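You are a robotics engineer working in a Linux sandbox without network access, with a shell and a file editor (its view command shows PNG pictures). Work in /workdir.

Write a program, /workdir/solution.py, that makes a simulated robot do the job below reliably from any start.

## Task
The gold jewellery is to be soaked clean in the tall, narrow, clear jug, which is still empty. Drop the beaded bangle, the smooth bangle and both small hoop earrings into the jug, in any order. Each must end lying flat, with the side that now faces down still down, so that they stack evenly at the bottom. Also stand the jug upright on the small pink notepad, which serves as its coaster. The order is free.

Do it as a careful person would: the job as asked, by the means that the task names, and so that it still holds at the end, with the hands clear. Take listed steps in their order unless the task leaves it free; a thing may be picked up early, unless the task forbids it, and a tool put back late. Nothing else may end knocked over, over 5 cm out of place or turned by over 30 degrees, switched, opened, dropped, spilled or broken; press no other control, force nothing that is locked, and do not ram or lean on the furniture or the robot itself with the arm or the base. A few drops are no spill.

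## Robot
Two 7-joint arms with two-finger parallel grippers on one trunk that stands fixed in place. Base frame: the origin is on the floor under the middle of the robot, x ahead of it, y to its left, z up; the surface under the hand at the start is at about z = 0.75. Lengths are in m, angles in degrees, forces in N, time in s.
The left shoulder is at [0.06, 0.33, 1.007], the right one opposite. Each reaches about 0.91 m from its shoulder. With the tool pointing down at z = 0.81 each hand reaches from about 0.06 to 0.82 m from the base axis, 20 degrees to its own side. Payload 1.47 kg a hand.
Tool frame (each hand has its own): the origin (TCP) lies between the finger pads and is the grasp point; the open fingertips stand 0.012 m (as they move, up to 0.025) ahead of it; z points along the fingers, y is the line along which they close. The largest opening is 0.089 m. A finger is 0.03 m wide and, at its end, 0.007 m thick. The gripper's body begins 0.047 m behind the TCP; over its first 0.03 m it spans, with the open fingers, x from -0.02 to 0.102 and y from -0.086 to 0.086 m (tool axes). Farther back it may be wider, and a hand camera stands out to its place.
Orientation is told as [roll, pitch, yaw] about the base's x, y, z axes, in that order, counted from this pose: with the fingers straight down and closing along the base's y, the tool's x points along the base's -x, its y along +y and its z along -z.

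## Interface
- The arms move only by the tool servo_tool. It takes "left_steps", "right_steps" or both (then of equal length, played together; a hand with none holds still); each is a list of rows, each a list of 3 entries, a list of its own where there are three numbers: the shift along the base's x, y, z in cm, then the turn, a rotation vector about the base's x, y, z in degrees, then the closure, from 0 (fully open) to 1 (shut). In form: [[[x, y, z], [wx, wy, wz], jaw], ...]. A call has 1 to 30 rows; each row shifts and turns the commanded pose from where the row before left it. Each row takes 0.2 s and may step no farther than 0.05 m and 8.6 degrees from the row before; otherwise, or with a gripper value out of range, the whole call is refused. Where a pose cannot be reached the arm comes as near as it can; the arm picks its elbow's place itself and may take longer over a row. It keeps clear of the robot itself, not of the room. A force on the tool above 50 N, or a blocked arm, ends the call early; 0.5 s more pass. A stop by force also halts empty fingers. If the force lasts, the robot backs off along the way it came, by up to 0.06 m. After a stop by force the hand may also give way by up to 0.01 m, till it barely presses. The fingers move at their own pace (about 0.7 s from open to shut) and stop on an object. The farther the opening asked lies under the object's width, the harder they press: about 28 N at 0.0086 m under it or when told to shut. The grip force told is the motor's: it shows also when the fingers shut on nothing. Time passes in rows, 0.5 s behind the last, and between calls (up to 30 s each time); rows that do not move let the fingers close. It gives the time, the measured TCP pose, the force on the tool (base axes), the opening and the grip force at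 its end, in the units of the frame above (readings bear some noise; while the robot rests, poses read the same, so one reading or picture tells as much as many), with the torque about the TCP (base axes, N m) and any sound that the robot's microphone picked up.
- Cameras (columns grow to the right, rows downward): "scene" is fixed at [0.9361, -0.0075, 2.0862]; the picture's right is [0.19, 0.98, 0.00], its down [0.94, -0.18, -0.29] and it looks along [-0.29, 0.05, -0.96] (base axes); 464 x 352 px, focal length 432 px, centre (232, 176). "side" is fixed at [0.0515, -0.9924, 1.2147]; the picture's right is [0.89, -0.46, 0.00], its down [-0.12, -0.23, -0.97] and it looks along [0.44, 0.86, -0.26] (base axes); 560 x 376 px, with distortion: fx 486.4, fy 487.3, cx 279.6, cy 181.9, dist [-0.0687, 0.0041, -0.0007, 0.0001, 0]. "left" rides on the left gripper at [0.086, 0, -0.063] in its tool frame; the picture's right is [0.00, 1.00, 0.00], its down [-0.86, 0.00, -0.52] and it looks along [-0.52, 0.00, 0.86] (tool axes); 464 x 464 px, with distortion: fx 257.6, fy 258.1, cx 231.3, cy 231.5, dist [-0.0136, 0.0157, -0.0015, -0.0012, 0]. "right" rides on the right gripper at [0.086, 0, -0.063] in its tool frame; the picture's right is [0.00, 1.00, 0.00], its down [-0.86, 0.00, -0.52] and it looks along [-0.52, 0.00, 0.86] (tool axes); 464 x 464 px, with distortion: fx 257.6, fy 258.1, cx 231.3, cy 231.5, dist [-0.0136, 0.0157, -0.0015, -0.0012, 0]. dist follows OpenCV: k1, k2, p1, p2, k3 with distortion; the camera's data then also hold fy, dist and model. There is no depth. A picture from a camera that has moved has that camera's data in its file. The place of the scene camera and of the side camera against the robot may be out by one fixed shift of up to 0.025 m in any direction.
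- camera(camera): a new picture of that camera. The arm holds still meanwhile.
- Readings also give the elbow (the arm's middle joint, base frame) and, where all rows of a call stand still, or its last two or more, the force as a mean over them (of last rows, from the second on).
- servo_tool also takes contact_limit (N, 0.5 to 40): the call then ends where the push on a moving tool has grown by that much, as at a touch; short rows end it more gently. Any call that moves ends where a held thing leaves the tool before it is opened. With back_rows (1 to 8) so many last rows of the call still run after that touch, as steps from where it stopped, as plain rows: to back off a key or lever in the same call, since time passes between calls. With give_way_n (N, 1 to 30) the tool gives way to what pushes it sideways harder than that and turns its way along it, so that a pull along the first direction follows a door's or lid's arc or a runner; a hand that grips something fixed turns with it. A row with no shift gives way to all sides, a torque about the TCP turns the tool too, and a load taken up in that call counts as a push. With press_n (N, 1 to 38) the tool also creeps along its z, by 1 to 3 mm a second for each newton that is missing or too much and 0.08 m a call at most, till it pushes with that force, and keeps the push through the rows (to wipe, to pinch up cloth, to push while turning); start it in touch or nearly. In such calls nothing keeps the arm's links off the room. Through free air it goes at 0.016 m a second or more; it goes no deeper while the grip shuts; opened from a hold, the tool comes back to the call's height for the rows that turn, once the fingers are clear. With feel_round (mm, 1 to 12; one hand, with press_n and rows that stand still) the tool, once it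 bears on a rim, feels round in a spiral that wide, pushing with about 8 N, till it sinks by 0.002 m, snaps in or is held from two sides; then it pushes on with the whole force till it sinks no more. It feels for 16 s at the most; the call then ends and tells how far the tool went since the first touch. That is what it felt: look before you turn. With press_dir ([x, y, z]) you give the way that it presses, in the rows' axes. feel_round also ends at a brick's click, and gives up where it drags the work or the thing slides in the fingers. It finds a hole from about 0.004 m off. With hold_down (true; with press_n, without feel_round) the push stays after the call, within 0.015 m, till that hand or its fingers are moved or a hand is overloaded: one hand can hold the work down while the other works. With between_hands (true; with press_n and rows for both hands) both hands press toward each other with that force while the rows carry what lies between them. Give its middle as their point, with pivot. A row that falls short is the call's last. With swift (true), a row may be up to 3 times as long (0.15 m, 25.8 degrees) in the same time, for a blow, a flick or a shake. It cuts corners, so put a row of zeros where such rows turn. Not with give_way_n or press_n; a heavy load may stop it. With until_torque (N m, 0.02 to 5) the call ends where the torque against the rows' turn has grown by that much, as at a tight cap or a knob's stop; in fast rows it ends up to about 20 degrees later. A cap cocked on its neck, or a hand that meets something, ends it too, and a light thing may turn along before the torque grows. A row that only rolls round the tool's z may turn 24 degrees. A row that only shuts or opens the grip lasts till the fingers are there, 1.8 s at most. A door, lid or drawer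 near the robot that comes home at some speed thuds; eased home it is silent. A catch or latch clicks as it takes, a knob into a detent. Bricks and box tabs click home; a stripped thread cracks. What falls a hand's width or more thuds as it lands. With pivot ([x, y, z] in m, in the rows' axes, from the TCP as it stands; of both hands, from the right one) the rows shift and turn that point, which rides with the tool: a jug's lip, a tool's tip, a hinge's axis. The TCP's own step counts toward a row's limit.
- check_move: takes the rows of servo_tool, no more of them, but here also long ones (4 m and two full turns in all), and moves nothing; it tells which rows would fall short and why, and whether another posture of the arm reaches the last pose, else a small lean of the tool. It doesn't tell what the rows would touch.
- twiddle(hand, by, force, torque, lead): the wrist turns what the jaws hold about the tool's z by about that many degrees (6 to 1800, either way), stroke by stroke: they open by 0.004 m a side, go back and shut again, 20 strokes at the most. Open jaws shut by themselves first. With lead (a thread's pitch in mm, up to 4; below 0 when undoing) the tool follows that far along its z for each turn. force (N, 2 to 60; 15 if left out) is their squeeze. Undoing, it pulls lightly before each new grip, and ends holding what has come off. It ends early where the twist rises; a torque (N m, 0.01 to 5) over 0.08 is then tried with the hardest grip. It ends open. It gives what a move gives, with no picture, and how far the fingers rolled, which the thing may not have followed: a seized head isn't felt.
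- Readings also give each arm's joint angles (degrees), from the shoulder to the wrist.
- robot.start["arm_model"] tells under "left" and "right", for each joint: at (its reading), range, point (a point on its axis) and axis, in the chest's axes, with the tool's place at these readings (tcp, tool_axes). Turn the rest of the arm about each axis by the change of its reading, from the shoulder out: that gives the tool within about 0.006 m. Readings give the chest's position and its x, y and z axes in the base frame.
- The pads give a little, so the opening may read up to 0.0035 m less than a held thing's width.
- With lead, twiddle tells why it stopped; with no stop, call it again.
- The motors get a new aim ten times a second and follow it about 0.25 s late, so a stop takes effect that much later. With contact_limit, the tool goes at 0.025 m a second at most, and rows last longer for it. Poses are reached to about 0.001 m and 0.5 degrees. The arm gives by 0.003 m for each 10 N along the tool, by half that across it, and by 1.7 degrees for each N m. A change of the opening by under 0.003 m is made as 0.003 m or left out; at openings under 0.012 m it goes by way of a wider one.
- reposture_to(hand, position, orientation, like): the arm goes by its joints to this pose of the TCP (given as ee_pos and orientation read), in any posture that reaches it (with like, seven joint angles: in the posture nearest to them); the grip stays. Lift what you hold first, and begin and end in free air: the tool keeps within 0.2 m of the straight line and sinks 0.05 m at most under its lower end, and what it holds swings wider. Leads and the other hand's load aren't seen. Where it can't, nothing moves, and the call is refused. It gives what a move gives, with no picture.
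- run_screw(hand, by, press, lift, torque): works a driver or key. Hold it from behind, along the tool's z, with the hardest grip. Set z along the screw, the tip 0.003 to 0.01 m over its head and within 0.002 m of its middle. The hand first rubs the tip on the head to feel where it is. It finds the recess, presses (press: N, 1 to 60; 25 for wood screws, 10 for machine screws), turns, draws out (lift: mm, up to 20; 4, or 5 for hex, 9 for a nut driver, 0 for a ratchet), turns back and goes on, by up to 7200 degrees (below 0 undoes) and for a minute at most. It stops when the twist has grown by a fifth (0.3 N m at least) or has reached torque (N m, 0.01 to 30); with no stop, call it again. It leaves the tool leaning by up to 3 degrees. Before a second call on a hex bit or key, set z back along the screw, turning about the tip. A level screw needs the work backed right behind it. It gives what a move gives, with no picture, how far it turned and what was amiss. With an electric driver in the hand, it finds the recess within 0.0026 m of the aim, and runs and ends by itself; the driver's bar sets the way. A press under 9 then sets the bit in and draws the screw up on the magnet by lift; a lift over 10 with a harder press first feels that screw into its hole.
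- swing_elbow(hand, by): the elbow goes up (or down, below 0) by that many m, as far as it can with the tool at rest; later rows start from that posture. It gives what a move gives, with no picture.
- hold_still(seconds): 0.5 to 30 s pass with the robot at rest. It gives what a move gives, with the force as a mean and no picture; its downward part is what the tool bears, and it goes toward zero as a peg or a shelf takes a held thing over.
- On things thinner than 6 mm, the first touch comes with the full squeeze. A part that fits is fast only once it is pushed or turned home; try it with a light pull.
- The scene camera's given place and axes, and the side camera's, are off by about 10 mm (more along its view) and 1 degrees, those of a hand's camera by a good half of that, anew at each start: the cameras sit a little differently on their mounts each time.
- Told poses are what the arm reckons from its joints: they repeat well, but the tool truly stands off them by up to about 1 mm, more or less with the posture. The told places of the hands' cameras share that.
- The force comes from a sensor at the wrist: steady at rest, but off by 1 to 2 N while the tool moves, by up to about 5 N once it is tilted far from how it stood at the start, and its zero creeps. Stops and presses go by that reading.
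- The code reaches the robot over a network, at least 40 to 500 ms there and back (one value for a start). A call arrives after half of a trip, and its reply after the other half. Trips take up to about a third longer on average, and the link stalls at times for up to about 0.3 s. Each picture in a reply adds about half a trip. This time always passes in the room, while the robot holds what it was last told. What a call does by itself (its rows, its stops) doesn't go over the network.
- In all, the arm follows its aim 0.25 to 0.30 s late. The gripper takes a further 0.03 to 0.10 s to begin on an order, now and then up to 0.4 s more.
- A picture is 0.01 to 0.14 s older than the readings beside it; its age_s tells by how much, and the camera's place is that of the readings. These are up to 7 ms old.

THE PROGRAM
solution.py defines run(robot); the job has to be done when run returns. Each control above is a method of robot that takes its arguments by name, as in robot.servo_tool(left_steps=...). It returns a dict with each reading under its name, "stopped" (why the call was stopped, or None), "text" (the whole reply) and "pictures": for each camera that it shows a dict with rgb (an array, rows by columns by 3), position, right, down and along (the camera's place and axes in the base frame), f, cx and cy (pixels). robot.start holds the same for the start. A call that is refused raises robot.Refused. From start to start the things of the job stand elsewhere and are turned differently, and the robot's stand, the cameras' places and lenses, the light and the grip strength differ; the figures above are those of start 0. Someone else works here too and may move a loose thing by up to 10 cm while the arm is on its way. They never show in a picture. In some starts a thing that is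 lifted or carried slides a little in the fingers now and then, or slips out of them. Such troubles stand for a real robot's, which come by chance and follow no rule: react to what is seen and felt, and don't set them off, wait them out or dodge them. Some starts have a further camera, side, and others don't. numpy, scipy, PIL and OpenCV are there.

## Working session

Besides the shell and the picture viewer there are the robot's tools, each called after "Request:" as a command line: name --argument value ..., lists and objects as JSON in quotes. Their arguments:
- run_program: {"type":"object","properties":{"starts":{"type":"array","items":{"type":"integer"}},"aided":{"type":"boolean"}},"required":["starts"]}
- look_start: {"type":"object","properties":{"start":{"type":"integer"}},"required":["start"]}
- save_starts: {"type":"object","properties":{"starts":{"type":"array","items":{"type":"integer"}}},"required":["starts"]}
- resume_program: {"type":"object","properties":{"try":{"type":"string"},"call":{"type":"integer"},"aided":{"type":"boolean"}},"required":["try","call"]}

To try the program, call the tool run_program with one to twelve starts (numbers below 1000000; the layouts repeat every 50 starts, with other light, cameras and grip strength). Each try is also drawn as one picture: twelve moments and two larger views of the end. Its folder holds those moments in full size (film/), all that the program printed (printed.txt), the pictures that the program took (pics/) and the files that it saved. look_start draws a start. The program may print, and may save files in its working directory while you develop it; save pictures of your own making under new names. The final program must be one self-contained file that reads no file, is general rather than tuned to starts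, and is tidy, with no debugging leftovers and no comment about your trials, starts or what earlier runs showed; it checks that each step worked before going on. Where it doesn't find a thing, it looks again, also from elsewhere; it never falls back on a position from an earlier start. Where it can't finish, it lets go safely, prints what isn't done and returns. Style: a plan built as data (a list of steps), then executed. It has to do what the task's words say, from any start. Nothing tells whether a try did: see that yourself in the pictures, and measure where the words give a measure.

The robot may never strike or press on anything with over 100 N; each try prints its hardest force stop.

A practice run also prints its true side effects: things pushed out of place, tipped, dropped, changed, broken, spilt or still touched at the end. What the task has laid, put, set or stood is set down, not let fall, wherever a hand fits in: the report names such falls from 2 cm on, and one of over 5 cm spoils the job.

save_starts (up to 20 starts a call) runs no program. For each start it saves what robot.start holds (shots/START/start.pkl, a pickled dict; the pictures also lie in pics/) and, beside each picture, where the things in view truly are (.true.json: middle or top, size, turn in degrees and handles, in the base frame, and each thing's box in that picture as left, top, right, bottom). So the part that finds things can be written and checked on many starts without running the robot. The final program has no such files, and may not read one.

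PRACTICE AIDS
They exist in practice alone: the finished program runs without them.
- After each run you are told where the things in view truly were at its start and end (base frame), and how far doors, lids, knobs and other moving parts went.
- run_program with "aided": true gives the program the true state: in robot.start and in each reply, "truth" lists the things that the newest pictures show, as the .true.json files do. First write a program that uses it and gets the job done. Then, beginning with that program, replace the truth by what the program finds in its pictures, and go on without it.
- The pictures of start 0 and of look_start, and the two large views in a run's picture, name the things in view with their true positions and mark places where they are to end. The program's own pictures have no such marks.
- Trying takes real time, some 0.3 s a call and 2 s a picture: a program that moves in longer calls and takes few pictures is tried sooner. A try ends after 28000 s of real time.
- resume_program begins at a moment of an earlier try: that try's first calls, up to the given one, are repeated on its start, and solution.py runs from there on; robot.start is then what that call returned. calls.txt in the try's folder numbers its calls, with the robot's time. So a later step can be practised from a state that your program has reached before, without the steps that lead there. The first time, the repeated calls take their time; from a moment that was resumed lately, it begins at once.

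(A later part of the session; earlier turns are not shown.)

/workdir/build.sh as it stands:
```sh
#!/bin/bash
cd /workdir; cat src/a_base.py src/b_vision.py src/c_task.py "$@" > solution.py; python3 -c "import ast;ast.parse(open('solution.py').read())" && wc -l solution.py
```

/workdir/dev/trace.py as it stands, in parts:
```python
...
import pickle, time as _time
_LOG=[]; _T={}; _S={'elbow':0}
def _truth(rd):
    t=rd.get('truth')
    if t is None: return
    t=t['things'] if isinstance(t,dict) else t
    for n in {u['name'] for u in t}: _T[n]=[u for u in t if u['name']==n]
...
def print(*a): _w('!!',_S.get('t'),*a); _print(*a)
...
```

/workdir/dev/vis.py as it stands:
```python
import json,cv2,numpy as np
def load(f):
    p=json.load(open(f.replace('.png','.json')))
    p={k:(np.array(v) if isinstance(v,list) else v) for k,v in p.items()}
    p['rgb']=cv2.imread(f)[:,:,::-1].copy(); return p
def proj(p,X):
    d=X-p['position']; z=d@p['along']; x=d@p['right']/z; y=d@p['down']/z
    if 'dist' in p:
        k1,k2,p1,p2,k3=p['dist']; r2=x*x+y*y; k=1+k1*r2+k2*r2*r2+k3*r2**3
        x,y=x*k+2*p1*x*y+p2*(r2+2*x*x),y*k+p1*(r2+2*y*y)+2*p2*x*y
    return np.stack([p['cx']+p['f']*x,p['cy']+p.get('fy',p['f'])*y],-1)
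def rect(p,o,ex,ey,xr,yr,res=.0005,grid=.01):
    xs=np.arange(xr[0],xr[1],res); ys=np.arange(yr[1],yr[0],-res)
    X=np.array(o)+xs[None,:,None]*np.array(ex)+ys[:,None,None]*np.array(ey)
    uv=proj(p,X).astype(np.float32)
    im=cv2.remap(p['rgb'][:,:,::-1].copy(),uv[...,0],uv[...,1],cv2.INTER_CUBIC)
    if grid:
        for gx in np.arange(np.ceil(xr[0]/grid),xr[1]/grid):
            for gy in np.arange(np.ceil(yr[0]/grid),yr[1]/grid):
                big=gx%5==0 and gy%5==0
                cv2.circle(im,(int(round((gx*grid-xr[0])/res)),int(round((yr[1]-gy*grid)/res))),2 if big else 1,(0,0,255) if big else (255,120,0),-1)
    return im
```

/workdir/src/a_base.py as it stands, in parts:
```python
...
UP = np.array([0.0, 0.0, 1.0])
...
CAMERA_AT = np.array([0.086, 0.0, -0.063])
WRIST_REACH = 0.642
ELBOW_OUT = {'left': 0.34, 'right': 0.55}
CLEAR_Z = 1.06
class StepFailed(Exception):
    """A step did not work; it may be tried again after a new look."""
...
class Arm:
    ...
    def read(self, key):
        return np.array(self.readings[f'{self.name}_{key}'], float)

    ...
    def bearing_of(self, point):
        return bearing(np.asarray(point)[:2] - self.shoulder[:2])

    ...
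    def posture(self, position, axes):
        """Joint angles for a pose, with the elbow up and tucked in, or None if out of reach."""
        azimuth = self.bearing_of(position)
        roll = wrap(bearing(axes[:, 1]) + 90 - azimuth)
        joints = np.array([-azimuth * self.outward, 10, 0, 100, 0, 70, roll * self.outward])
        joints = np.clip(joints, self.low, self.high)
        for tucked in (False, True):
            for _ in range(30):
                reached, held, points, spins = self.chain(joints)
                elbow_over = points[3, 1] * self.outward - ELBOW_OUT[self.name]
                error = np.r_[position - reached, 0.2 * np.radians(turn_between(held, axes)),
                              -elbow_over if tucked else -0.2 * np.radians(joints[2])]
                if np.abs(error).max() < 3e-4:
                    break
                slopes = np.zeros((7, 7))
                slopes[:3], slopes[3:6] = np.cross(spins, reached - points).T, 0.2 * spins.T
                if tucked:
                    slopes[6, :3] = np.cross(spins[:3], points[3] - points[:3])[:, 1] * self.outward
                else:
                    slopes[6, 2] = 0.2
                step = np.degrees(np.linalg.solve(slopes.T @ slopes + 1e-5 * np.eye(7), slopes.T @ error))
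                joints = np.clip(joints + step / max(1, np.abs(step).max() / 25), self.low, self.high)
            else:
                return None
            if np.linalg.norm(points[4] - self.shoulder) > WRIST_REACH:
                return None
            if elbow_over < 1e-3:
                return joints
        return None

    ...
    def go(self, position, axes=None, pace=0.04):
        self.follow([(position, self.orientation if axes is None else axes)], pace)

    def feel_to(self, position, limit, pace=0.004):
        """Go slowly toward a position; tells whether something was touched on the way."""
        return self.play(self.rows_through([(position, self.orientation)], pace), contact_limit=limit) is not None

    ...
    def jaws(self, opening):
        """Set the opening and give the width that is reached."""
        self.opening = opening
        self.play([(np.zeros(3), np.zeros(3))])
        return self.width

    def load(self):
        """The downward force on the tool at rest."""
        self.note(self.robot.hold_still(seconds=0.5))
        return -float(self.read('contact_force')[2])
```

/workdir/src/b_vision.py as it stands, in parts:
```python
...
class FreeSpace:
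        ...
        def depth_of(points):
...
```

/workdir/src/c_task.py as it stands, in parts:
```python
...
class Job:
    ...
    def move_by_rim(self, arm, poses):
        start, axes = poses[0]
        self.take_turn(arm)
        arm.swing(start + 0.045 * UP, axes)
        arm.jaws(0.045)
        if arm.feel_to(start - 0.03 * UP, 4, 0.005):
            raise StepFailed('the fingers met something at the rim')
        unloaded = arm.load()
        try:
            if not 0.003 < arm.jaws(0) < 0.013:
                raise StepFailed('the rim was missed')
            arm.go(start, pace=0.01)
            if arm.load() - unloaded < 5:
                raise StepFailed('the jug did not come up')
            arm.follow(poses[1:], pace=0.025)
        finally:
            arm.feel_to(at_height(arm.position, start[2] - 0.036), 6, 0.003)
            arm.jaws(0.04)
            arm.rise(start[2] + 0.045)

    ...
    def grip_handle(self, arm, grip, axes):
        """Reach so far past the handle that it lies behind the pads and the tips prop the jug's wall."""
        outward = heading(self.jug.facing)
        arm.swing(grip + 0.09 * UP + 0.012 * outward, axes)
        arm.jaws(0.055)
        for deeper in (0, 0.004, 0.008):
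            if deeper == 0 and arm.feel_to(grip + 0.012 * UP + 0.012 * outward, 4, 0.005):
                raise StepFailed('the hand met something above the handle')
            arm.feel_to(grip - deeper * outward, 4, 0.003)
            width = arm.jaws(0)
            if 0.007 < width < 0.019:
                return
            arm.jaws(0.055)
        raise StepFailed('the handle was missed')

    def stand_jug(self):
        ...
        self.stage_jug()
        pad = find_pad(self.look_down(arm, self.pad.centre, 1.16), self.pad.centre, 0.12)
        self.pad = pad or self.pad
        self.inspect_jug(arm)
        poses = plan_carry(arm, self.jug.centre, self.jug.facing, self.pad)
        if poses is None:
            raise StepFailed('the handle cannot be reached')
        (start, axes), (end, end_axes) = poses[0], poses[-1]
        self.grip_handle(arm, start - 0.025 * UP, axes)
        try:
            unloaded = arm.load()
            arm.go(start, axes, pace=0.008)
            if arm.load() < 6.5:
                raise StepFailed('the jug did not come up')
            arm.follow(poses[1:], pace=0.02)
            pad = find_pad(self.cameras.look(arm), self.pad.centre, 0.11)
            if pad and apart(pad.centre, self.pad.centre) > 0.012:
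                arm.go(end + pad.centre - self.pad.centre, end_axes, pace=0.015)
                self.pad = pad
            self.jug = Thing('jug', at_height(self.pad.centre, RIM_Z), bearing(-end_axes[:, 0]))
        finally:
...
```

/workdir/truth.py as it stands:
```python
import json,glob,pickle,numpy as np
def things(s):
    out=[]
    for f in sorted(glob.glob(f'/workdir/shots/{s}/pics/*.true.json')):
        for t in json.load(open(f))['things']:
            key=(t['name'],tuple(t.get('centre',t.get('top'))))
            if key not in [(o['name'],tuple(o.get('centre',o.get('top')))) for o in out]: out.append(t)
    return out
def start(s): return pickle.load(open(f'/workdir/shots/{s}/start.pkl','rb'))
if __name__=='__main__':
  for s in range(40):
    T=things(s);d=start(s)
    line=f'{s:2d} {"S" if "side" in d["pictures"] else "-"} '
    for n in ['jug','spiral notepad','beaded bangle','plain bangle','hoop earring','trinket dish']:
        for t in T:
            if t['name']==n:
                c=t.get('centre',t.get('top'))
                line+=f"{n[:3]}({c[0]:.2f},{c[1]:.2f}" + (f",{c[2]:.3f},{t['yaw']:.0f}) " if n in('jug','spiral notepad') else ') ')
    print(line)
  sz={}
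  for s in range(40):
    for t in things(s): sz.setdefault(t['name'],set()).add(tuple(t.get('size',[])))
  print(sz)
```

```bash
cd /workdir; sed -n 290,392p src/c_task.py; python3 dev/p1.py; ls runs | tail -5
```

```text
        tips, body = hand_points(opening)
        depth_of = self.free.intrusion(self.flat_things() + [(self.jug.centre, 0.075)])
        others = [other for other in self.pieces if other is not piece and apart(other.centre, piece.centre) > 0.015]
        for arm in (self.left, self.right):
            picks = []
            for side, lean in itertools.product(range(0, 360, 15), (0, 10, -10, 20, -20, 28, 36)):
                pick = Pick(0.0, arm, tool_axes(side, lean), opening)
                tcp = pick.tcp(piece, opening)
                low, high = tcp + tips @ pick.axes.T, tcp + body @ pick.axes.T
                gap = jug_clearance(np.vstack([low, high]), self.jug)
                if gap < 0.008:
                    continue
                near = [np.linalg.norm(low[:, :2] - other.centre[:2], axis=1).min() - other.kind.outer for other in others]
                pick.cost = (0.002 * abs(lean) + 0.00005 * abs(wrap(side - arm.bearing_of(piece.centre)))
                             + 2 * max(0, 0.04 - gap) + 10 * sum(max(0, 0.008 - clear) for clear in near)
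                             + 2 * depth_of(low).sum() + 0.5 * depth_of(high).sum()
                             + sum(0.1 for place, axes in self.blocked if apart(place, piece.centre) < 0.01
                                   and np.linalg.norm(turn_between(axes, pick.axes)) < 35))
                picks.append(pick)
            for pick in sorted(picks, key=lambda pick: pick.cost):
                tcp = pick.tcp(piece, opening)
                if arm.reaches(pick.axes, tcp - 0.003 * UP, at_height(tcp, 1.03)):
                    return pick
        return None

    def sight_piece(self, arm, piece):
        """Look at a piece again and make sure that it, and the jug if in view, have not moved."""
        view = self.cameras.look(arm)
        seen = fit_ring(view, piece.kind, piece.centre)
        if seen is None or apart(seen.centre, piece.centre) > 0.009:
            raise StepFailed(f'the {piece.kind.name} is no longer where it was')
        self.follow_up(piece, seen, view, 0.009)
        piece.facing = seen.facing
        self.cameras.calibrate()
        return view, seen

    def grip_lightly(self, arm, piece):
        """Feel the piece's width with a full squeeze, then hold it with a few newtons only.

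        A hard squeeze flicks a piece as it is let go, and it would turn over as it falls.
        """
        width = arm.jaws(0)
        if not -0.008 < width - 2 * piece.kind.outer < 0.005:
            raise StepFailed(f'the fingers missed the {piece.kind.name}')
        under = 0.0008
        for _ in range(6):
            arm.jaws(width + 0.005)
            arm.jaws(width - under)
            force = arm.read('finger_force')
            if 1.5 <= force <= 9:
                break
            under += 0.0002 if force < 1.5 else -0.00015

    def pick_up(self, piece, pick):
        """Take a piece and lift it a little; gives its centre in the tool's frame."""
        arm = pick.arm
        self.take_turn(arm)
        arm.swing(at_height(pick.tcp(piece, pick.opening), 1.03), pick.axes)
        arm.jaws(pick.opening)
        view, _ = self.sight_piece(arm, piece)
        jug = find_jug(view, piece.centre, 0.2)
        if jug and apart(jug.centre, self.jug.centre) > 0.02:
            raise StepFailed('the jug has moved')
        arm.go(pick.tcp(piece, pick.opening) + 0.11 * UP, pick.axes)
        touched = arm.feel_to(pick.tcp(piece, pick.opening) + 0.024 * UP, 4, 0.005)
        if not touched:
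            view, seen = self.sight_piece(arm, piece)
            piece.centre = (piece.centre + seen.centre) / 2
            ground = pick.tcp(piece, pick.opening)
            arm.go(ground + 0.018 * UP, pick.axes)
            arm.feel_to(ground - 0.006 * UP, 3, 0.002)
            touched = arm.position[2] > ground[2] + 0.003
        if touched:
            self.blocked.append((piece.centre, pick.axes))
            raise StepFailed(f'the hand met something above the {piece.kind.name}')
        # The fingertips come forward as they close; they are to end just on the table.
        growth = tip_ahead(2 * piece.kind.outer - 0.002) - tip_ahead(pick.opening)
        arm.go(arm.position - pick.axes[:, 2] * (growth - 0.0007), pick.axes)
        self.grip_lightly(arm, piece)
        grip = (piece.centre - arm.position) @ pick.axes * [1, 0, 1]
        arm.go(arm.position + 0.016 * UP, pick.axes, pace=0.008)
        return grip

    def see_held(self, arm, piece, grip):
        """Look at the piece in the fingers; gives the picture, its centre and its tilt."""
        view = self.cameras.look(arm)
        axes = arm.orientation
        held = fit_held(view, piece.kind, arm.position + axes @ grip, axes[:, 1])
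        if held is None or apart(held[0], arm.position + axes @ grip) > 0.007:
            raise StepFailed(f'the {piece.kind.name} slipped')
        return view, *held

    def plan_release(self, arm, piece, axes, grip):
        """The hand's axes over the jug and the piece's offset from the jug's axis.

        The earrings go to opposite sides, gap outward, so that the bangles lie evenly on them.
        """
        opposite = None
        if piece.kind is EARRING and self.first_earring is not None:
            opposite = self.first_earring + self.jug.facing + 180
        best = 0 if opposite is None else wrap(opposite - piece.facing)
        for spin in sorted(best + np.arange(-180, 180, 10), key=lambda spin: abs(spin - best)):
            offset = 0.022 * heading(piece.facing + spin if opposite is None else opposite) * (piece.kind is EARRING)
left (0.52, 0.04, 1.4) True; left (0.5, 0.02, 1.2) True; left (0.52, 0.3, 1.2) True; right (0.66, -0.1, 1.3) True; left (0.36, 0.14, 1.25) True; left (0.62, 0.08, 1.2) True; right (0.42, -0.22, 1.32) True; right (0.7, -0.25, 1.25) True; 
  rim right 8 0.0 0 found True handy False [ 0.65 -0.12] 5 0.0s -> [ 0.59 -0.06] -132 0.5s True
    h[0.42 0.13] l -0/-20 c0.05; h[0.51 0.31] l -30/0 c0.02; b[0.64 0.21] l -135/-10 c0.04; s[0.42 0.28] l -15/-20 c0.04;  0.8s
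1 found True handy True [0.37 0.09] -45 0.6s
    h[0.4  0.22] l 75/-20 c0.04; h[0.24 0.15] l 30/0 c0.38; b[0.47 0.33] l -135/-10 c0.07; s[0.29 0.37] l -30/-20 c0.14;  1.1s
  rim right 5 0.0 3 found True handy False [ 0.6  -0.18] -62 0.0s -> [ 0.53 -0.12] -134 0.4s True
    h[0.65 0.08] l -30/0 c0.00; h[0.64 0.28] l -105/-20 c0.09; b[0.64 0.19] l -120/0 c0.02; s[0.46 0.28] l -75/0 c0.10;  1.2s
  rim right 10 0.0 7 found True handy False [ 0.26 -0.01] 80 0.2s -> [ 0.53 -0.08] -133 1.0s True
    h[0.47 0.12] l -30/0 c0.00; h[0.39 0.13] l -30/0 c0.00; b[0.43 0.23] l -15/0 c0.00; s[0.27 0.34] l -15/-20 c0.19;  1.0s
  rim right 5 0.0 11 found True handy False [ 0.61 -0.17] 177 0.0s -> [ 0.49 -0.15] -107 0.6s True
    h[ 0.39 -0.03] l -0/-20 c0.18; h[0.65 0.2 ] l -135/-20 c0.05; s[0.56 0.08] l -30/0 c0.00; s[0.56 0.2 ] l -15/0 c0.00;  1.0s
  rim right 2 0.0 17 found True handy False [0.44 0.08] -138 0.2s -> [ 0.53 -0.04] -127 0.7s True
    h[0.63 0.24] l -105/-20 c0.05; h[0.53 0.33] l -150/0 c0.03; s[0.53 0.22] l -15/0 c0.00; b[0.62 0.32] l -135/-20 c0.16;  1.0s
  rim right 4 0.0 18 found True handy False [ 0.69 -0.17] -94 0.0s -> [ 0.55 -0.06] -133 0.3s True
    h[0.57 0.15] l -15/0 c0.00; h[0.73 0.25] l 15/36 c0.33; b[0.67 0.27] l -165/-20 c0.17; s[0.45 0.19] l -0/-20 c0.05;  0.9s
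  rim right 2 0.0 22 found True handy False [0.61 0.05] -140 6.4s -> [0.55 0.  ] -125 20.7s True
    h[0.76 0.02] l -45/28 c0.06; h[0.51 0.3 ] l -75/-10 c0.03; b[0.62 0.24] l -135/-20 c0.05; s[0.4  0.28] l 135/36 c0.19;  6.0s
25 found True handy True [ 0.59 -0.05] 108 0.2s
    h[ 0.45 -0.01] l -105/0 c0.07; h[0.52 0.34] l -120/-20 c0.05; b[0.6  0.15] l 90/0 c0.01; s[0.42 0.28] l -0/-20 c0.04;  0.8s
  rim right 9 0.0 31 found True handy False [0.43 0.06] 94 0.0s -> [0.47 0.05] -116 0.2s True
    h[0.49 0.27] l 0/0 c0.00; h[0.86 0.14] l -0/36 c0.19; b[0.59 0.3 ] l -135/-20 c0.05; s[0.47 0.36] l -75/-10 c0.04;  0.8s
  rim right 9 0.0 34 found True handy False [ 0.39 -0.15] -8 0.0s -> [ 0.57 -0.08] -133 0.4s True
    h[0.61 0.16] l -60/0 c0.00; h[0.37 0.38] l -75/-20 c0.07; b[0.41 0.25] l -15/0 c0.00; s[0.26 0.36] l -15/-20 c0.28;  1.2s
4 found True handy True [0.66 0.05] -175 0.2s
    h[0.68 0.25] l -135/-20 c0.23; h[0.37 0.23] l -15/-20 c0.19; s[0.48 0.2 ] l -15/0 c0.00; b[0.6  0.22] l -120/0 c0.02;  0.7s
027_start7
028_start17
028_start22
028_start25
028_start3
```

```bash
cd /workdir; python3 - <<'E'
import numpy as np
from truth import start
s=start(0); m=s['arm_model']['left']
np.set_printoptions(precision=4,suppress=True)
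T=np.array(m['tool_axes']).T
for p,a,r in zip(m['point'],m['axis'],m['range']): print(np.array(p),np.array(a),r,T.T@(np.array(p)-m['tcp']))
E
```

```text
[0.06 0.33 0.  ] [ 0.  0. -1.] [-175.0, 175.0] [0.3469 0.1099 0.0835]
[0.06 0.33 0.  ] [0.5965 0.8026 0.    ] [-116.0, 118.0] [0.3469 0.1099 0.0835]
[-0.0317  0.3982  0.2698] [ 0.313  -0.2326 -0.9208] [-175.0, 175.0] [ 0.4386  0.178  -0.1863]
[0.0139 0.3812 0.2896] [ 0.3846  0.9176 -0.1011] [-3.0, 181.0] [ 0.393   0.161  -0.2061]
[0.3371 0.2502 0.3304] [-0.913   0.3942  0.1047] [-175.0, 175.0] [ 0.0698  0.03   -0.2468]
[0.3371 0.2502 0.3304] [ 0.3964  0.9181 -0.0002] [-95.0, 178.0] [ 0.0698  0.03   -0.2468]
[0.4069 0.2201 0.2334] [-0.0001  0.0002  1.    ] [-175.0, 175.0] [ 0.     -0.     -0.1498]
```

```bash
cd /workdir; python3 - <<'E'
import re
p='src/a_base.py'; s=open(p).read()
s=s.replace("""        azimuth = self.bearing_of(position)
        roll =""","""        to_shoulder = (self.shoulder - position) @ axes
        if np.hypot(np.hypot(*to_shoulder[:2]) - WRIST_ASIDE, to_shoulder[2] + WRIST_BEHIND) > WRIST_REACH:
            return None
        azimuth = self.bearing_of(position)
        roll =""")
s=s.replace("WRIST_REACH = 0.642\n","WRIST_BEHIND, WRIST_ASIDE, WRIST_REACH = 0.247, 0.076, 0.642\n")
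open(p,'w').write(s)
p='src/c_task.py'; s=open(p).read()
s=s.replace("pick.cost = (0.002 * abs(lean)","pick.cost = (0.008 * abs(lean)")
s=s.replace("+ 2 * depth_of(low).sum() + 0.5 * depth_of(high).sum()","+ 2 * depth_of(low).sum() + 0.3 * depth_of(high).sum()")
s=s.replace("            unloaded = arm.load()\n            arm.go(start, axes, pace=0.008)\n            if arm.load() < 6.5:","            arm.go(start, axes, pace=0.008)\n            if arm.load() - unloaded < 5:")
s=s.replace("        self.grip_handle(arm, start - 0.025 * UP, axes)\n","        unloaded = self.grip_handle(arm, start - 0.025 * UP, axes)\n")
s=s.replace('''        """Reach so far past the handle that it lies behind the pads and the tips prop the jug's wall."""''','''        """Reach so far past the handle that it lies behind the pads and the tips prop the jug's wall.

        Gives the load that the empty hand read.
        """''')
s=s.replace("""        arm.jaws(0.055)
        for deeper in (0, 0.004, 0.008):
            if deeper == 0 and arm.feel_to(grip + 0.012 * UP + 0.012 * outward, 4, 0.005):
                raise StepFailed('the hand met something above the handle')
""","""        arm.jaws(0.055)
        if arm.feel_to(grip + 0.012 * UP + 0.012 * outward, 4, 0.005):
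            raise StepFailed('the hand met something above the handle')
        unloaded = arm.load()
        for deeper in (0, 0.004, 0.008):
""")
s=s.replace("""            if 0.007 < width < 0.019:
                return
""","""            if 0.007 < width < 0.019:
                return unloaded
""")
open(p,'w').write(s)
E
python3 dev/p1.py; ./build.sh dev/trace.py
```

```text
left (0.52, 0.04, 1.4) True; left (0.5, 0.02, 1.2) True; left (0.52, 0.3, 1.2) True; right (0.66, -0.1, 1.3) True; left (0.36, 0.14, 1.25) True; left (0.62, 0.08, 1.2) True; right (0.42, -0.22, 1.32) True; right (0.7, -0.25, 1.25) True; 
  rim right 8 0.0 0 found True handy False [ 0.65 -0.12] 5 0.0s -> [ 0.59 -0.06] -132 0.8s True
    h[0.42 0.13] l 0/0 c0.04; h[0.51 0.31] l -30/0 c0.01; b[0.64 0.21] l -150/0 c0.04; s[0.42 0.28] l 0/0 c0.04;  1.3s
1 found True handy True [0.37 0.09] -45 0.3s
    h[0.4  0.22] l 60/0 c0.05; h[0.24 0.15] l 30/0 c0.26; b[0.47 0.33] l -120/0 c0.07; s[0.29 0.37] l -45/-10 c0.17;  1.2s
  rim right 5 0.0 3 found True handy False [ 0.6  -0.18] -62 0.0s -> [ 0.53 -0.12] -134 0.3s True
    h[0.65 0.08] l -30/0 c0.00; h[0.64 0.28] l -90/0 c0.08; b[0.64 0.19] l -120/0 c0.01; s[0.46 0.28] l -75/0 c0.07;  1.0s
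  rim right 10 0.0 7 found True handy False [ 0.26 -0.01] 80 0.2s -> [ 0.53 -0.08] -133 0.7s True
    h[0.47 0.12] l -30/0 c0.00; h[0.39 0.13] l -30/0 c0.00; b[0.43 0.23] l -15/0 c0.00; s[0.27 0.34] l -15/-10 c0.20;  1.0s
  rim right 5 0.0 11 found True handy False [ 0.61 -0.17] 177 0.0s -> [ 0.49 -0.15] -107 0.3s True
    h[ 0.39 -0.03] l 0/0 c0.13; h[0.65 0.2 ] l -150/0 c0.04; s[0.56 0.08] l -30/0 c0.00; s[0.56 0.2 ] l -15/0 c0.00;  1.1s
  rim right 2 0.0 17 found True handy False [0.44 0.08] -138 0.2s -> [ 0.53 -0.04] -127 0.9s True
    h[0.63 0.24] l -135/0 c0.04; h[0.53 0.33] l 0/0 c0.02; s[0.53 0.22] l -15/0 c0.00; b[0.62 0.32] l -135/0 c0.16;  0.7s
  rim right 4 0.0 18 found True handy False [ 0.69 -0.17] -94 0.0s -> [ 0.55 -0.06] -133 0.2s True
    h[0.57 0.15] l -15/0 c0.00; h[0.73 0.25] l 150/-10 c0.35; b[0.67 0.27] l -165/0 c0.16; s[0.45 0.19] l 0/0 c0.06;  0.9s
  rim right 2 0.0 22 found True handy False [0.61 0.05] -140 0.5s -> [0.55 0.  ] -125 1.6s True
    h[0.76 0.02] l -45/28 c0.23; h[0.51 0.3 ] l -75/0 c0.03; b[0.62 0.24] l -135/0 c0.05; s[0.4  0.28] l -60/0 c0.15;  1.0s
25 found True handy True [ 0.59 -0.05] 108 0.3s
    h[ 0.45 -0.01] l 180/0 c0.05; h[0.52 0.34] l 15/0 c0.05; b[0.6  0.15] l 90/0 c0.01; s[0.42 0.28] l 0/0 c0.04;  1.2s
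  rim right 9 0.0 31 found True handy False [0.43 0.06] 94 0.0s -> [0.47 0.05] -116 0.4s True
    h[0.49 0.27] l 0/0 c0.00; h[0.86 0.14] l -0/36 c0.36; b[0.59 0.3 ] l -135/0 c0.06; s[0.47 0.36] l -75/0 c0.03;  1.4s
  rim right 9 0.0 34 found True handy False [ 0.39 -0.15] -8 0.0s -> [ 0.57 -0.08] -133 0.2s True
    h[0.61 0.16] l -60/0 c0.00; h[0.37 0.38] l -75/0 c0.08; b[0.41 0.25] l -15/0 c0.00; s[0.26 0.36] l -0/-10 c0.26;  0.8s
4 found True handy True [0.66 0.05] -175 0.2s
    h[0.68 0.25] l -150/0 c0.17; h[0.37 0.23] l 0/0 c0.12; s[0.48 0.2 ] l -15/0 c0.00; b[0.6  0.22] l -120/0 c0.02;  0.7s
1230 solution.py
```

Request:
run_program --starts '[0,3,17,25]' --aided true

```text
start 0: the program crashed; ended at 8 s after 3 calls; force stops 0; side effects: none; picture: runs/029_start0/film.png
truly, at the start (base frame, m): beaded bangle middle [0.637, 0.208, 0.755], turned -100.0 degrees; jug top [0.65, -0.118, 0.758], turned 5.0 degrees; plain bangle middle [0.425, 0.279, 0.753], turned -108.0 degrees; hoop earring middle [0.507, 0.309, 0.752], turned 4.0 degrees; hoop earring middle [0.416, 0.135, 0.752], turned -126.0 degrees; water jug middle [0.674, -0.116, 0.855], turned 5.0 degrees; spiral notepad middle [0.914, -0.126, 0.754], turned 98.0 degrees; trinket dish middle [0.643, 0.365, 0.759], turned 0.0 degrees; notebook cover middle [0.49, -0.473, 0.757], turned to 0.0 degrees (shut 178.0, open 0.0)
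truly, at the end (base frame, m): beaded bangle middle [0.637, 0.208, 0.755], turned -100.0 degrees; jug top [0.65, -0.118, 0.758], turned 5.0 degrees; plain bangle middle [0.425, 0.279, 0.753], turned -108.0 degrees; hoop earring middle [0.507, 0.309, 0.752], turned 4.0 degrees; hoop earring middle [0.416, 0.135, 0.752], turned -126.0 degrees; water jug middle [0.674, -0.116, 0.855], turned 5.0 degrees; spiral notepad middle [0.914, -0.126, 0.754], turned 98.0 degrees; notebook cover middle [0.49, -0.473, 0.757], turned to 0.0 degrees (shut 178.0, open 0.0); ribbon marker middle [0.355, -0.546, 0.733]; green pen middle [0.513, -0.564, 0.763], turned -1.0 degrees; open notebook middle [0.49, -0.625, 0.755], turned 0.0 degrees
truly, parts that move: notebook cover turns from 178 (shut) to 0 (open) degrees: 0 at the start, 0 to 0 on the way, 0 at the end
Traceback (most recent call last):
  File "solution.py", line 1229, in run
    _truth(robot.start); _run(robot); _w('elbow',_S['elbow'],'cpu',round(_time.process_time()))
                         ~~~~^^^^^^^
  File "solution.py", line 1153, in run
    if not carry_out(job, step):
           ~~~~~~~~~^^^^^^^^^^^
  File "solution.py", line 1139, in carry_out
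    step.action(job, *step.arguments)
    ~~~~~~~~~~~^^^^^^^^^^^^^^^^^^^^^^
  File "solution.py", line 1177, in g
    r=f(self,*a,**k)
  File "solution.py", line 766, in survey
    self.take_in(self.cameras.look(arm))
                 ~~~~~~~~~~~~~~~~~^^^^^
  File "solution.py", line 1177, in g
    r=f(self,*a,**k)
  File "solution.py", line 550, in look
    arm.note(reply)
    ~~~~~~~~^^^^^^^
  File "solution.py", line 1178, in g
    if after: after(self,r,*a,**k)
              ~~~~~^^^^^^^^^^^^^^^
  File "solution.py", line 1185, in _note
    _truth(reply); _S['t']=reply['time']; _S['elbow']=max(_S['elbow'],reply['left_elbow'][1] if reply['time']>12 else 0)
                           ~~~~~^^^^^^^^
KeyError: 'time'

start 3: the program crashed; ended at 9 s after 4 calls; force stops 0; side effects: none; picture: runs/029_start3/film.png
truly, at the start (base frame, m): beaded bangle middle [0.643, 0.194, 0.755], turned -79.0 degrees; jug top [0.603, -0.183, 0.758], turned -61.0 degrees; plain bangle middle [0.455, 0.276, 0.753], turned -67.0 degrees; hoop earring middle [0.64, 0.279, 0.752], turned 3.0 degrees; hoop earring middle [0.651, 0.077, 0.752], turned -30.0 degrees; water jug middle [0.615, -0.204, 0.855], turned -61.0 degrees; spiral notepad middle [0.891, -0.147, 0.754], turned 12.0 degrees; trinket dish middle [0.693, 0.365, 0.759], turned 0.0 degrees; scented candle middle [0.818, 0.247, 0.806], turned -40.0 degrees; scented candle middle [0.862, 0.342, 0.806], turned 0.0 degrees
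truly, at the end (base frame, m): beaded bangle middle [0.643, 0.194, 0.755], turned -79.0 degrees; jug top [0.603, -0.183, 0.758], turned -61.0 degrees; plain bangle middle [0.455, 0.276, 0.753], turned -67.0 degrees; hoop earring middle [0.64, 0.279, 0.752], turned 3.0 degrees; hoop earring middle [0.651, 0.077, 0.752], turned -30.0 degrees; water jug middle [0.615, -0.204, 0.855], turned -61.0 degrees; spiral notepad middle [0.891, -0.147, 0.754], turned 12.0 degrees; ribbon marker middle [0.405, -0.546, 0.733]; notebook cover middle [0.54, -0.473, 0.757], turned to 0.0 degrees (shut 178.0, open 0.0); green pen middle [0.563, -0.564, 0.763], turned -1.0 degrees
truly, parts that move: notebook cover turns from 178 (shut) to 0 (open) degrees: 0 at the start, 0 to 0 on the way, 0 at the end
Traceback (most recent call last):
  File "solution.py", line 1229, in run
    _truth(robot.start); _run(robot); _w('elbow',_S['elbow'],'cpu',round(_time.process_time()))
                         ~~~~^^^^^^^
  File "solution.py", line 1153, in run
    if not carry_out(job, step):
           ~~~~~~~~~^^^^^^^^^^^
  File "solution.py", line 1139, in carry_out
    step.action(job, *step.arguments)
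    ~~~~~~~~~~~^^^^^^^^^^^^^^^^^^^^^^
  File "solution.py", line 1177, in g
    r=f(self,*a,**k)
  File "solution.py", line 766, in survey
    self.take_in(self.cameras.look(arm))
                 ~~~~~~~~~~~~~~~~~^^^^^
  File "solution.py", line 1177, in g
    r=f(self,*a,**k)
  File "solution.py", line 550, in look
    arm.note(reply)
    ~~~~~~~~^^^^^^^
  File "solution.py", line 1178, in g
    if after: after(self,r,*a,**k)
              ~~~~~^^^^^^^^^^^^^^^
  File "solution.py", line 1185, in _note
    _truth(reply); _S['t']=reply['time']; _S['elbow']=max(_S['elbow'],reply['left_elbow'][1] if reply['time']>12 else 0)
                           ~~~~~^^^^^^^^
KeyError: 'time'

start 17: the program crashed; ended at 8 s after 4 calls; force stops 0; side effects: none; picture: runs/029_start17/film.png
truly, at the start (base frame, m): beaded bangle middle [0.622, 0.325, 0.755], turned 0.0 degrees; jug top [0.445, 0.077, 0.758], turned -137.0 degrees; plain bangle middle [0.536, 0.218, 0.753], turned 174.0 degrees; hoop earring middle [0.627, 0.245, 0.752], turned -64.0 degrees; hoop earring middle [0.534, 0.325, 0.752], turned 110.0 degrees; water jug middle [0.427, 0.061, 0.855], turned -137.0 degrees; spiral notepad middle [0.831, 0.12, 0.754], turned 176.0 degrees; trinket dish middle [0.643, 0.415, 0.759], turned 0.0 degrees; notebook cover middle [0.49, -0.423, 0.757], turned to 0.0 degrees (shut 178.0, open 0.0); scented candle middle [0.768, 0.297, 0.806], turned -40.0 degrees
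truly, at the end (base frame, m): beaded bangle middle [0.622, 0.325, 0.755], turned 0.0 degrees; jug top [0.445, 0.077, 0.758], turned -137.0 degrees; plain bangle middle [0.536, 0.218, 0.753], turned 174.0 degrees; hoop earring middle [0.627, 0.245, 0.752], turned -64.0 degrees; hoop earring middle [0.534, 0.325, 0.752], turned 110.0 degrees; water jug middle [0.427, 0.061, 0.855], turned -137.0 degrees; spiral notepad middle [0.831, 0.12, 0.754], turned 176.0 degrees; ribbon marker middle [0.355, -0.496, 0.733]; green pen middle [0.513, -0.514, 0.763], turned -1.0 degrees; notebook cover middle [0.49, -0.423, 0.757], turned to 0.0 degrees (shut 178.0, open 0.0); open notebook middle [0.49, -0.575, 0.755], turned 0.0 degrees
truly, parts that move: notebook cover turns from 178 (shut) to 0 (open) degrees: 0 at the start, 0 to 0 on the way, 0 at the end
Traceback (most recent call last):
  File "solution.py", line 1229, in run
    _truth(robot.start); _run(robot); _w('elbow',_S['elbow'],'cpu',round(_time.process_time()))
                         ~~~~^^^^^^^
  File "solution.py", line 1153, in run
    if not carry_out(job, step):
           ~~~~~~~~~^^^^^^^^^^^
  File "solution.py", line 1139, in carry_out
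    step.action(job, *step.arguments)
    ~~~~~~~~~~~^^^^^^^^^^^^^^^^^^^^^^
  File "solution.py", line 1177, in g
    r=f(self,*a,**k)
  File "solution.py", line 766, in survey
    self.take_in(self.cameras.look(arm))
                 ~~~~~~~~~~~~~~~~~^^^^^
  File "solution.py", line 1177, in g
    r=f(self,*a,**k)
  File "solution.py", line 550, in look
    arm.note(reply)
    ~~~~~~~~^^^^^^^
  File "solution.py", line 1178, in g
    if after: after(self,r,*a,**k)
              ~~~~~^^^^^^^^^^^^^^^
  File "solution.py", line 1185, in _note
    _truth(reply); _S['t']=reply['time']; _S['elbow']=max(_S['elbow'],reply['left_elbow'][1] if reply['time']>12 else 0)
                           ~~~~~^^^^^^^^
KeyError: 'time'

start 25: the program crashed; ended at 9 s after 4 calls; force stops 0; side effects: none; picture: runs/029_start25/film.png
truly, at the start (base frame, m): beaded bangle middle [0.605, 0.149, 0.755], turned -53.0 degrees; plain bangle middle [0.422, 0.279, 0.753], turned 67.0 degrees; hoop earring middle [0.52, 0.334, 0.752], turned -167.0 degrees; hoop earring middle [0.451, -0.007, 0.752], turned 172.0 degrees; water jug middle [0.582, -0.031, 0.855], turned 108.0 degrees; spiral notepad middle [0.885, -0.011, 0.754], turned 56.0 degrees; trinket dish middle [0.643, 0.365, 0.759], turned 0.0 degrees
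truly, at the end (base frame, m): beaded bangle middle [0.605, 0.149, 0.755], turned -53.0 degrees; jug top [0.589, -0.054, 0.758], turned 108.0 degrees; plain bangle middle [0.422, 0.279, 0.753], turned 67.0 degrees; hoop earring middle [0.52, 0.334, 0.752], turned -167.0 degrees; hoop earring middle [0.451, -0.007, 0.752], turned 172.0 degrees; water jug middle [0.582, -0.031, 0.855], turned 108.0 degrees; spiral notepad middle [0.885, -0.011, 0.754], turned 56.0 degrees; notebook cover middle [0.49, -0.473, 0.757], turned to 0.0 degrees (shut 178.0, open 0.0); ribbon marker middle [0.355, -0.546, 0.733]; green pen middle [0.513, -0.564, 0.763], turned -1.0 degrees; open notebook middle [0.49, -0.625, 0.755], turned 0.0 degrees
truly, parts that move: notebook cover turns from 178 (shut) to 0 (open) degrees: 0 at the start, 0 to 0 on the way, 0 at the end
Traceback (most recent call last):
  File "solution.py", line 1229, in run
    _truth(robot.start); _run(robot); _w('elbow',_S['elbow'],'cpu',round(_time.process_time()))
                         ~~~~^^^^^^^
  File "solution.py", line 1153, in run
    if not carry_out(job, step):
           ~~~~~~~~~^^^^^^^^^^^
  File "solution.py", line 1139, in carry_out
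    step.action(job, *step.arguments)
    ~~~~~~~~~~~^^^^^^^^^^^^^^^^^^^^^^
  File "solution.py", line 1177, in g
    r=f(self,*a,**k)
  File "solution.py", line 766, in survey
    self.take_in(self.cameras.look(arm))
                 ~~~~~~~~~~~~~~~~~^^^^^
  File "solution.py", line 1177, in g
    r=f(self,*a,**k)
  File "solution.py", line 550, in look
    arm.note(reply)
    ~~~~~~~~^^^^^^^
  File "solution.py", line 1178, in g
    if after: after(self,r,*a,**k)
              ~~~~~^^^^^^^^^^^^^^^
  File "solution.py", line 1185, in _note
    _truth(reply); _S['t']=reply['time']; _S['elbow']=max(_S['elbow'],reply['left_elbow'][1] if reply['time']>12 else 0)
                           ~~~~~^^^^^^^^
KeyError: 'time'
```

```bash
cd /workdir; python3 - <<'E'
p='dev/trace.py'; s=open(p).read()
s=s.replace("_truth(reply); _S['t']=reply['time']; _S['elbow']","_truth(reply)\n    if 'time' not in reply: return\n    _S['t']=reply['time']; _S['elbow']")
s=s.replace("_S={'elbow':0}","_S={'elbow':0,'t':0}")
open(p,'w').write(s)
E
./build.sh dev/trace.py
```

```text
1232 solution.py
```

Request:
run_program --starts '[0]' --aided true

```text
start 0: the program ran to its end; ended at 244 s after 153 calls; force stops 0; side effects: none; picture: runs/030_start0/film.png
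truly, at the start (base frame, m): beaded bangle middle [0.637, 0.208, 0.755], turned -100.0 degrees; jug top [0.65, -0.118, 0.758], turned 5.0 degrees; plain bangle middle [0.425, 0.279, 0.753], turned -108.0 degrees; hoop earring middle [0.507, 0.309, 0.752], turned 4.0 degrees; hoop earring middle [0.416, 0.135, 0.752], turned -126.0 degrees; water jug middle [0.674, -0.116, 0.855], turned 5.0 degrees; spiral notepad middle [0.914, -0.126, 0.754], turned 98.0 degrees; trinket dish middle [0.643, 0.365, 0.759], turned 0.0 degrees; notebook cover middle [0.49, -0.473, 0.757], turned to 0.0 degrees (shut 178.0, open 0.0)
truly, at the end (base frame, m): beaded bangle middle [0.913, -0.13, 0.783], turned -102.0 degrees; jug top [0.914, -0.129, 0.767], turned -142.0 degrees; plain bangle middle [0.917, -0.129, 0.774], turned -120.0 degrees; hoop earring middle [0.937, -0.116, 0.769], turned 40.0 degrees; hoop earring middle [0.892, -0.144, 0.769], turned -139.0 degrees; water jug middle [0.895, -0.143, 0.864], turned -142.0 degrees; spiral notepad middle [0.914, -0.126, 0.754], turned 98.0 degrees; notebook cover middle [0.49, -0.473, 0.757], turned to 0.0 degrees (shut 178.0, open 0.0); ribbon marker middle [0.355, -0.546, 0.733]; green pen middle [0.513, -0.564, 0.763], turned -1.0 degrees; open notebook middle [0.49, -0.625, 0.755], turned 0.0 degrees
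truly, parts that move: notebook cover turns from 178 (shut) to 0 (open) degrees: 0 at the start, 0 to 0 on the way, 0 at the end
['stands True t 239.2 jug-pad -0,-2 tilt 0 h(23,12,11)t0 h(-22,-16,11)t0 p(3,-1,16)t0 b(-1,-2,25)t1']
```

```bash
cd /workdir; cat runs/030_start0/trace.txt
```

```text
survey t 19.7 views 3 ['b3(-0,1)', 's3(-0,0)', 'h3(1,0)', 'h3(-0,-1)'] jug [ 0.655 -0.115] 4 pad [ 0.92  -0.122]
  jug right err 0,1 0 q1.00 gold 0
rim right t 52.1 [ 0.66 -0.07  0.98] [ 0.6  -0.09  0.98] 8
  jug right err -0,-0 0 q1.00 gold 0
pick hoop earring [0.508 0.31 ] left side -30 lean 0 cost 0.007 t 55.6
  sight ba 1,1 seen 1,1 -4 tilt 0 ho q0.83 post 0.035
  sight ba 1,1 seen -0,2 -7 tilt 0 ho q0.93 post 0.089
  grip 35.2/28.0 40.4/0.4 35.2/1.8 z 0.7748 Fz 1.2
  held t 79.7 tilt -0.7 off 1,-1,0 err 1,1,-0 true tilt 0 from jug -78,370,-192
  held t 84.2 tilt -0.1 off 1,-1,0 err -0,1,-0 true tilt 0 from jug 19,14,39
  held t 86.1 tilt -2.5 off 1,-1,-0 err 0,1,0 true tilt 0 from jug 20,14,5
  held t 87.7 tilt -2.1 off 1,-1,-0 err -1,1,-0 true tilt 0 from jug 18,14,4
  jug left err -0,1 0 q1.00 gold 352
dropped True t 93.0 h(20,17,2)t0
pick hoop earring [0.416 0.134] left side 0 lean 0 cost 0.071 t 93.0
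  sight ba -0,-0 seen 0,-0 -4 tilt 0 ho q0.85 post 0.027
  sight ba -0,-0 seen -0,-0 -8 tilt 0 ho q0.93 post 0.077
  grip 36.0/28.0 40.8/0.0 36.0/1.8 z 0.7746 Fz 1.3
  held t 113.4 tilt -0.5 off -0,-1,-0 err -0,-0,-0 true tilt 0 from jug -169,196,-192
  held t 117.7 tilt -0.0 off -1,-1,-0 err -1,0,1 true tilt 0 from jug -16,-13,38
  held t 119.6 tilt 0.0 off -0,-1,-0 err -1,-0,-0 true tilt 0 from jug -15,-13,5
  jug left err -0,1 0 q1.00 gold 715
dropped True t 124.9 h(20,17,2)t0 h(-18,-19,2)t0
pick smooth bangle [0.425 0.28 ] left side 0 lean 0 cost 0.057 t 124.9
  sight ba -0,1 seen -0,1  tilt 0 sm q1.00 
  sight ba -0,1 seen -0,1  tilt 0 sm q1.00 
  grip 63.6/27.8 68.4/0.1 63.2/2.2 z 0.7707 Fz 0.0
  held t 147.5 tilt -0.4 off -0,-1,0 err -0,0,0 true tilt 0 from jug -161,340,-193
  held t 152.2 tilt -0.5 off -1,-1,0 err -1,1,0 true tilt 0 from jug -0,1,40
  held t 154.1 tilt -0.2 off -0,-1,0 err -0,1,0 true tilt 0 from jug 2,-0,5
  held t 155.8 tilt 0.0 off -0,-1,0 err -0,0,1 true tilt 0 from jug 3,1,5
  jug left err -0,1 0 q1.00 gold 2089
dropped True t 161.0 h(20,17,2)t0 h(-18,-19,2)t0 p(3,1,7)t0
pick beaded bangle [0.637 0.209] left side -120 lean 0 cost 0.028 t 161.0
  sight ba -0,1 seen -0,1  tilt 0 be q1.00 
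  sight ba -0,1 seen -0,1  tilt 0 be q0.94 
  grip 72.8/27.7 78.4/0.4 72.8/3.7 z 0.7682 Fz 3.1
  held t 183.4 tilt -0.7 off -0,1,0 err 1,1,-0 true tilt 0 from jug 51,268,-190
  held t 186.9 tilt -0.6 off -0,1,0 err -0,1,1 true tilt 0 from jug -0,-0,42
  held t 189.1 tilt -0.8 off -0,1,0 err -0,1,-0 true tilt 0 from jug 1,1,7
  held t 190.8 tilt -0.3 off 0,1,0 err 0,1,0 true tilt 0 from jug -1,-1,8
  jug left err -0,1 0 q1.00 gold 3187
dropped True t 196.1 h(20,17,2)t0 h(-18,-19,2)t0 p(3,1,7)t0 b(-1,-1,16)t1
  jug right err -0,1 0 q1.00 gold 3079
handle w 0.0136 off 0,-0,1 [ 25.   3.  -1. 136.  76.  17. -96.]
  jug right err -1,-0 0 q0.92 gold 3223
stands True t 239.2 jug-pad -0,-2 tilt 0 h(23,12,11)t0 h(-22,-16,11)t0 p(3,-1,16)t0 b(-1,-2,25)t1
elbow 0.3379 cpu 24
```

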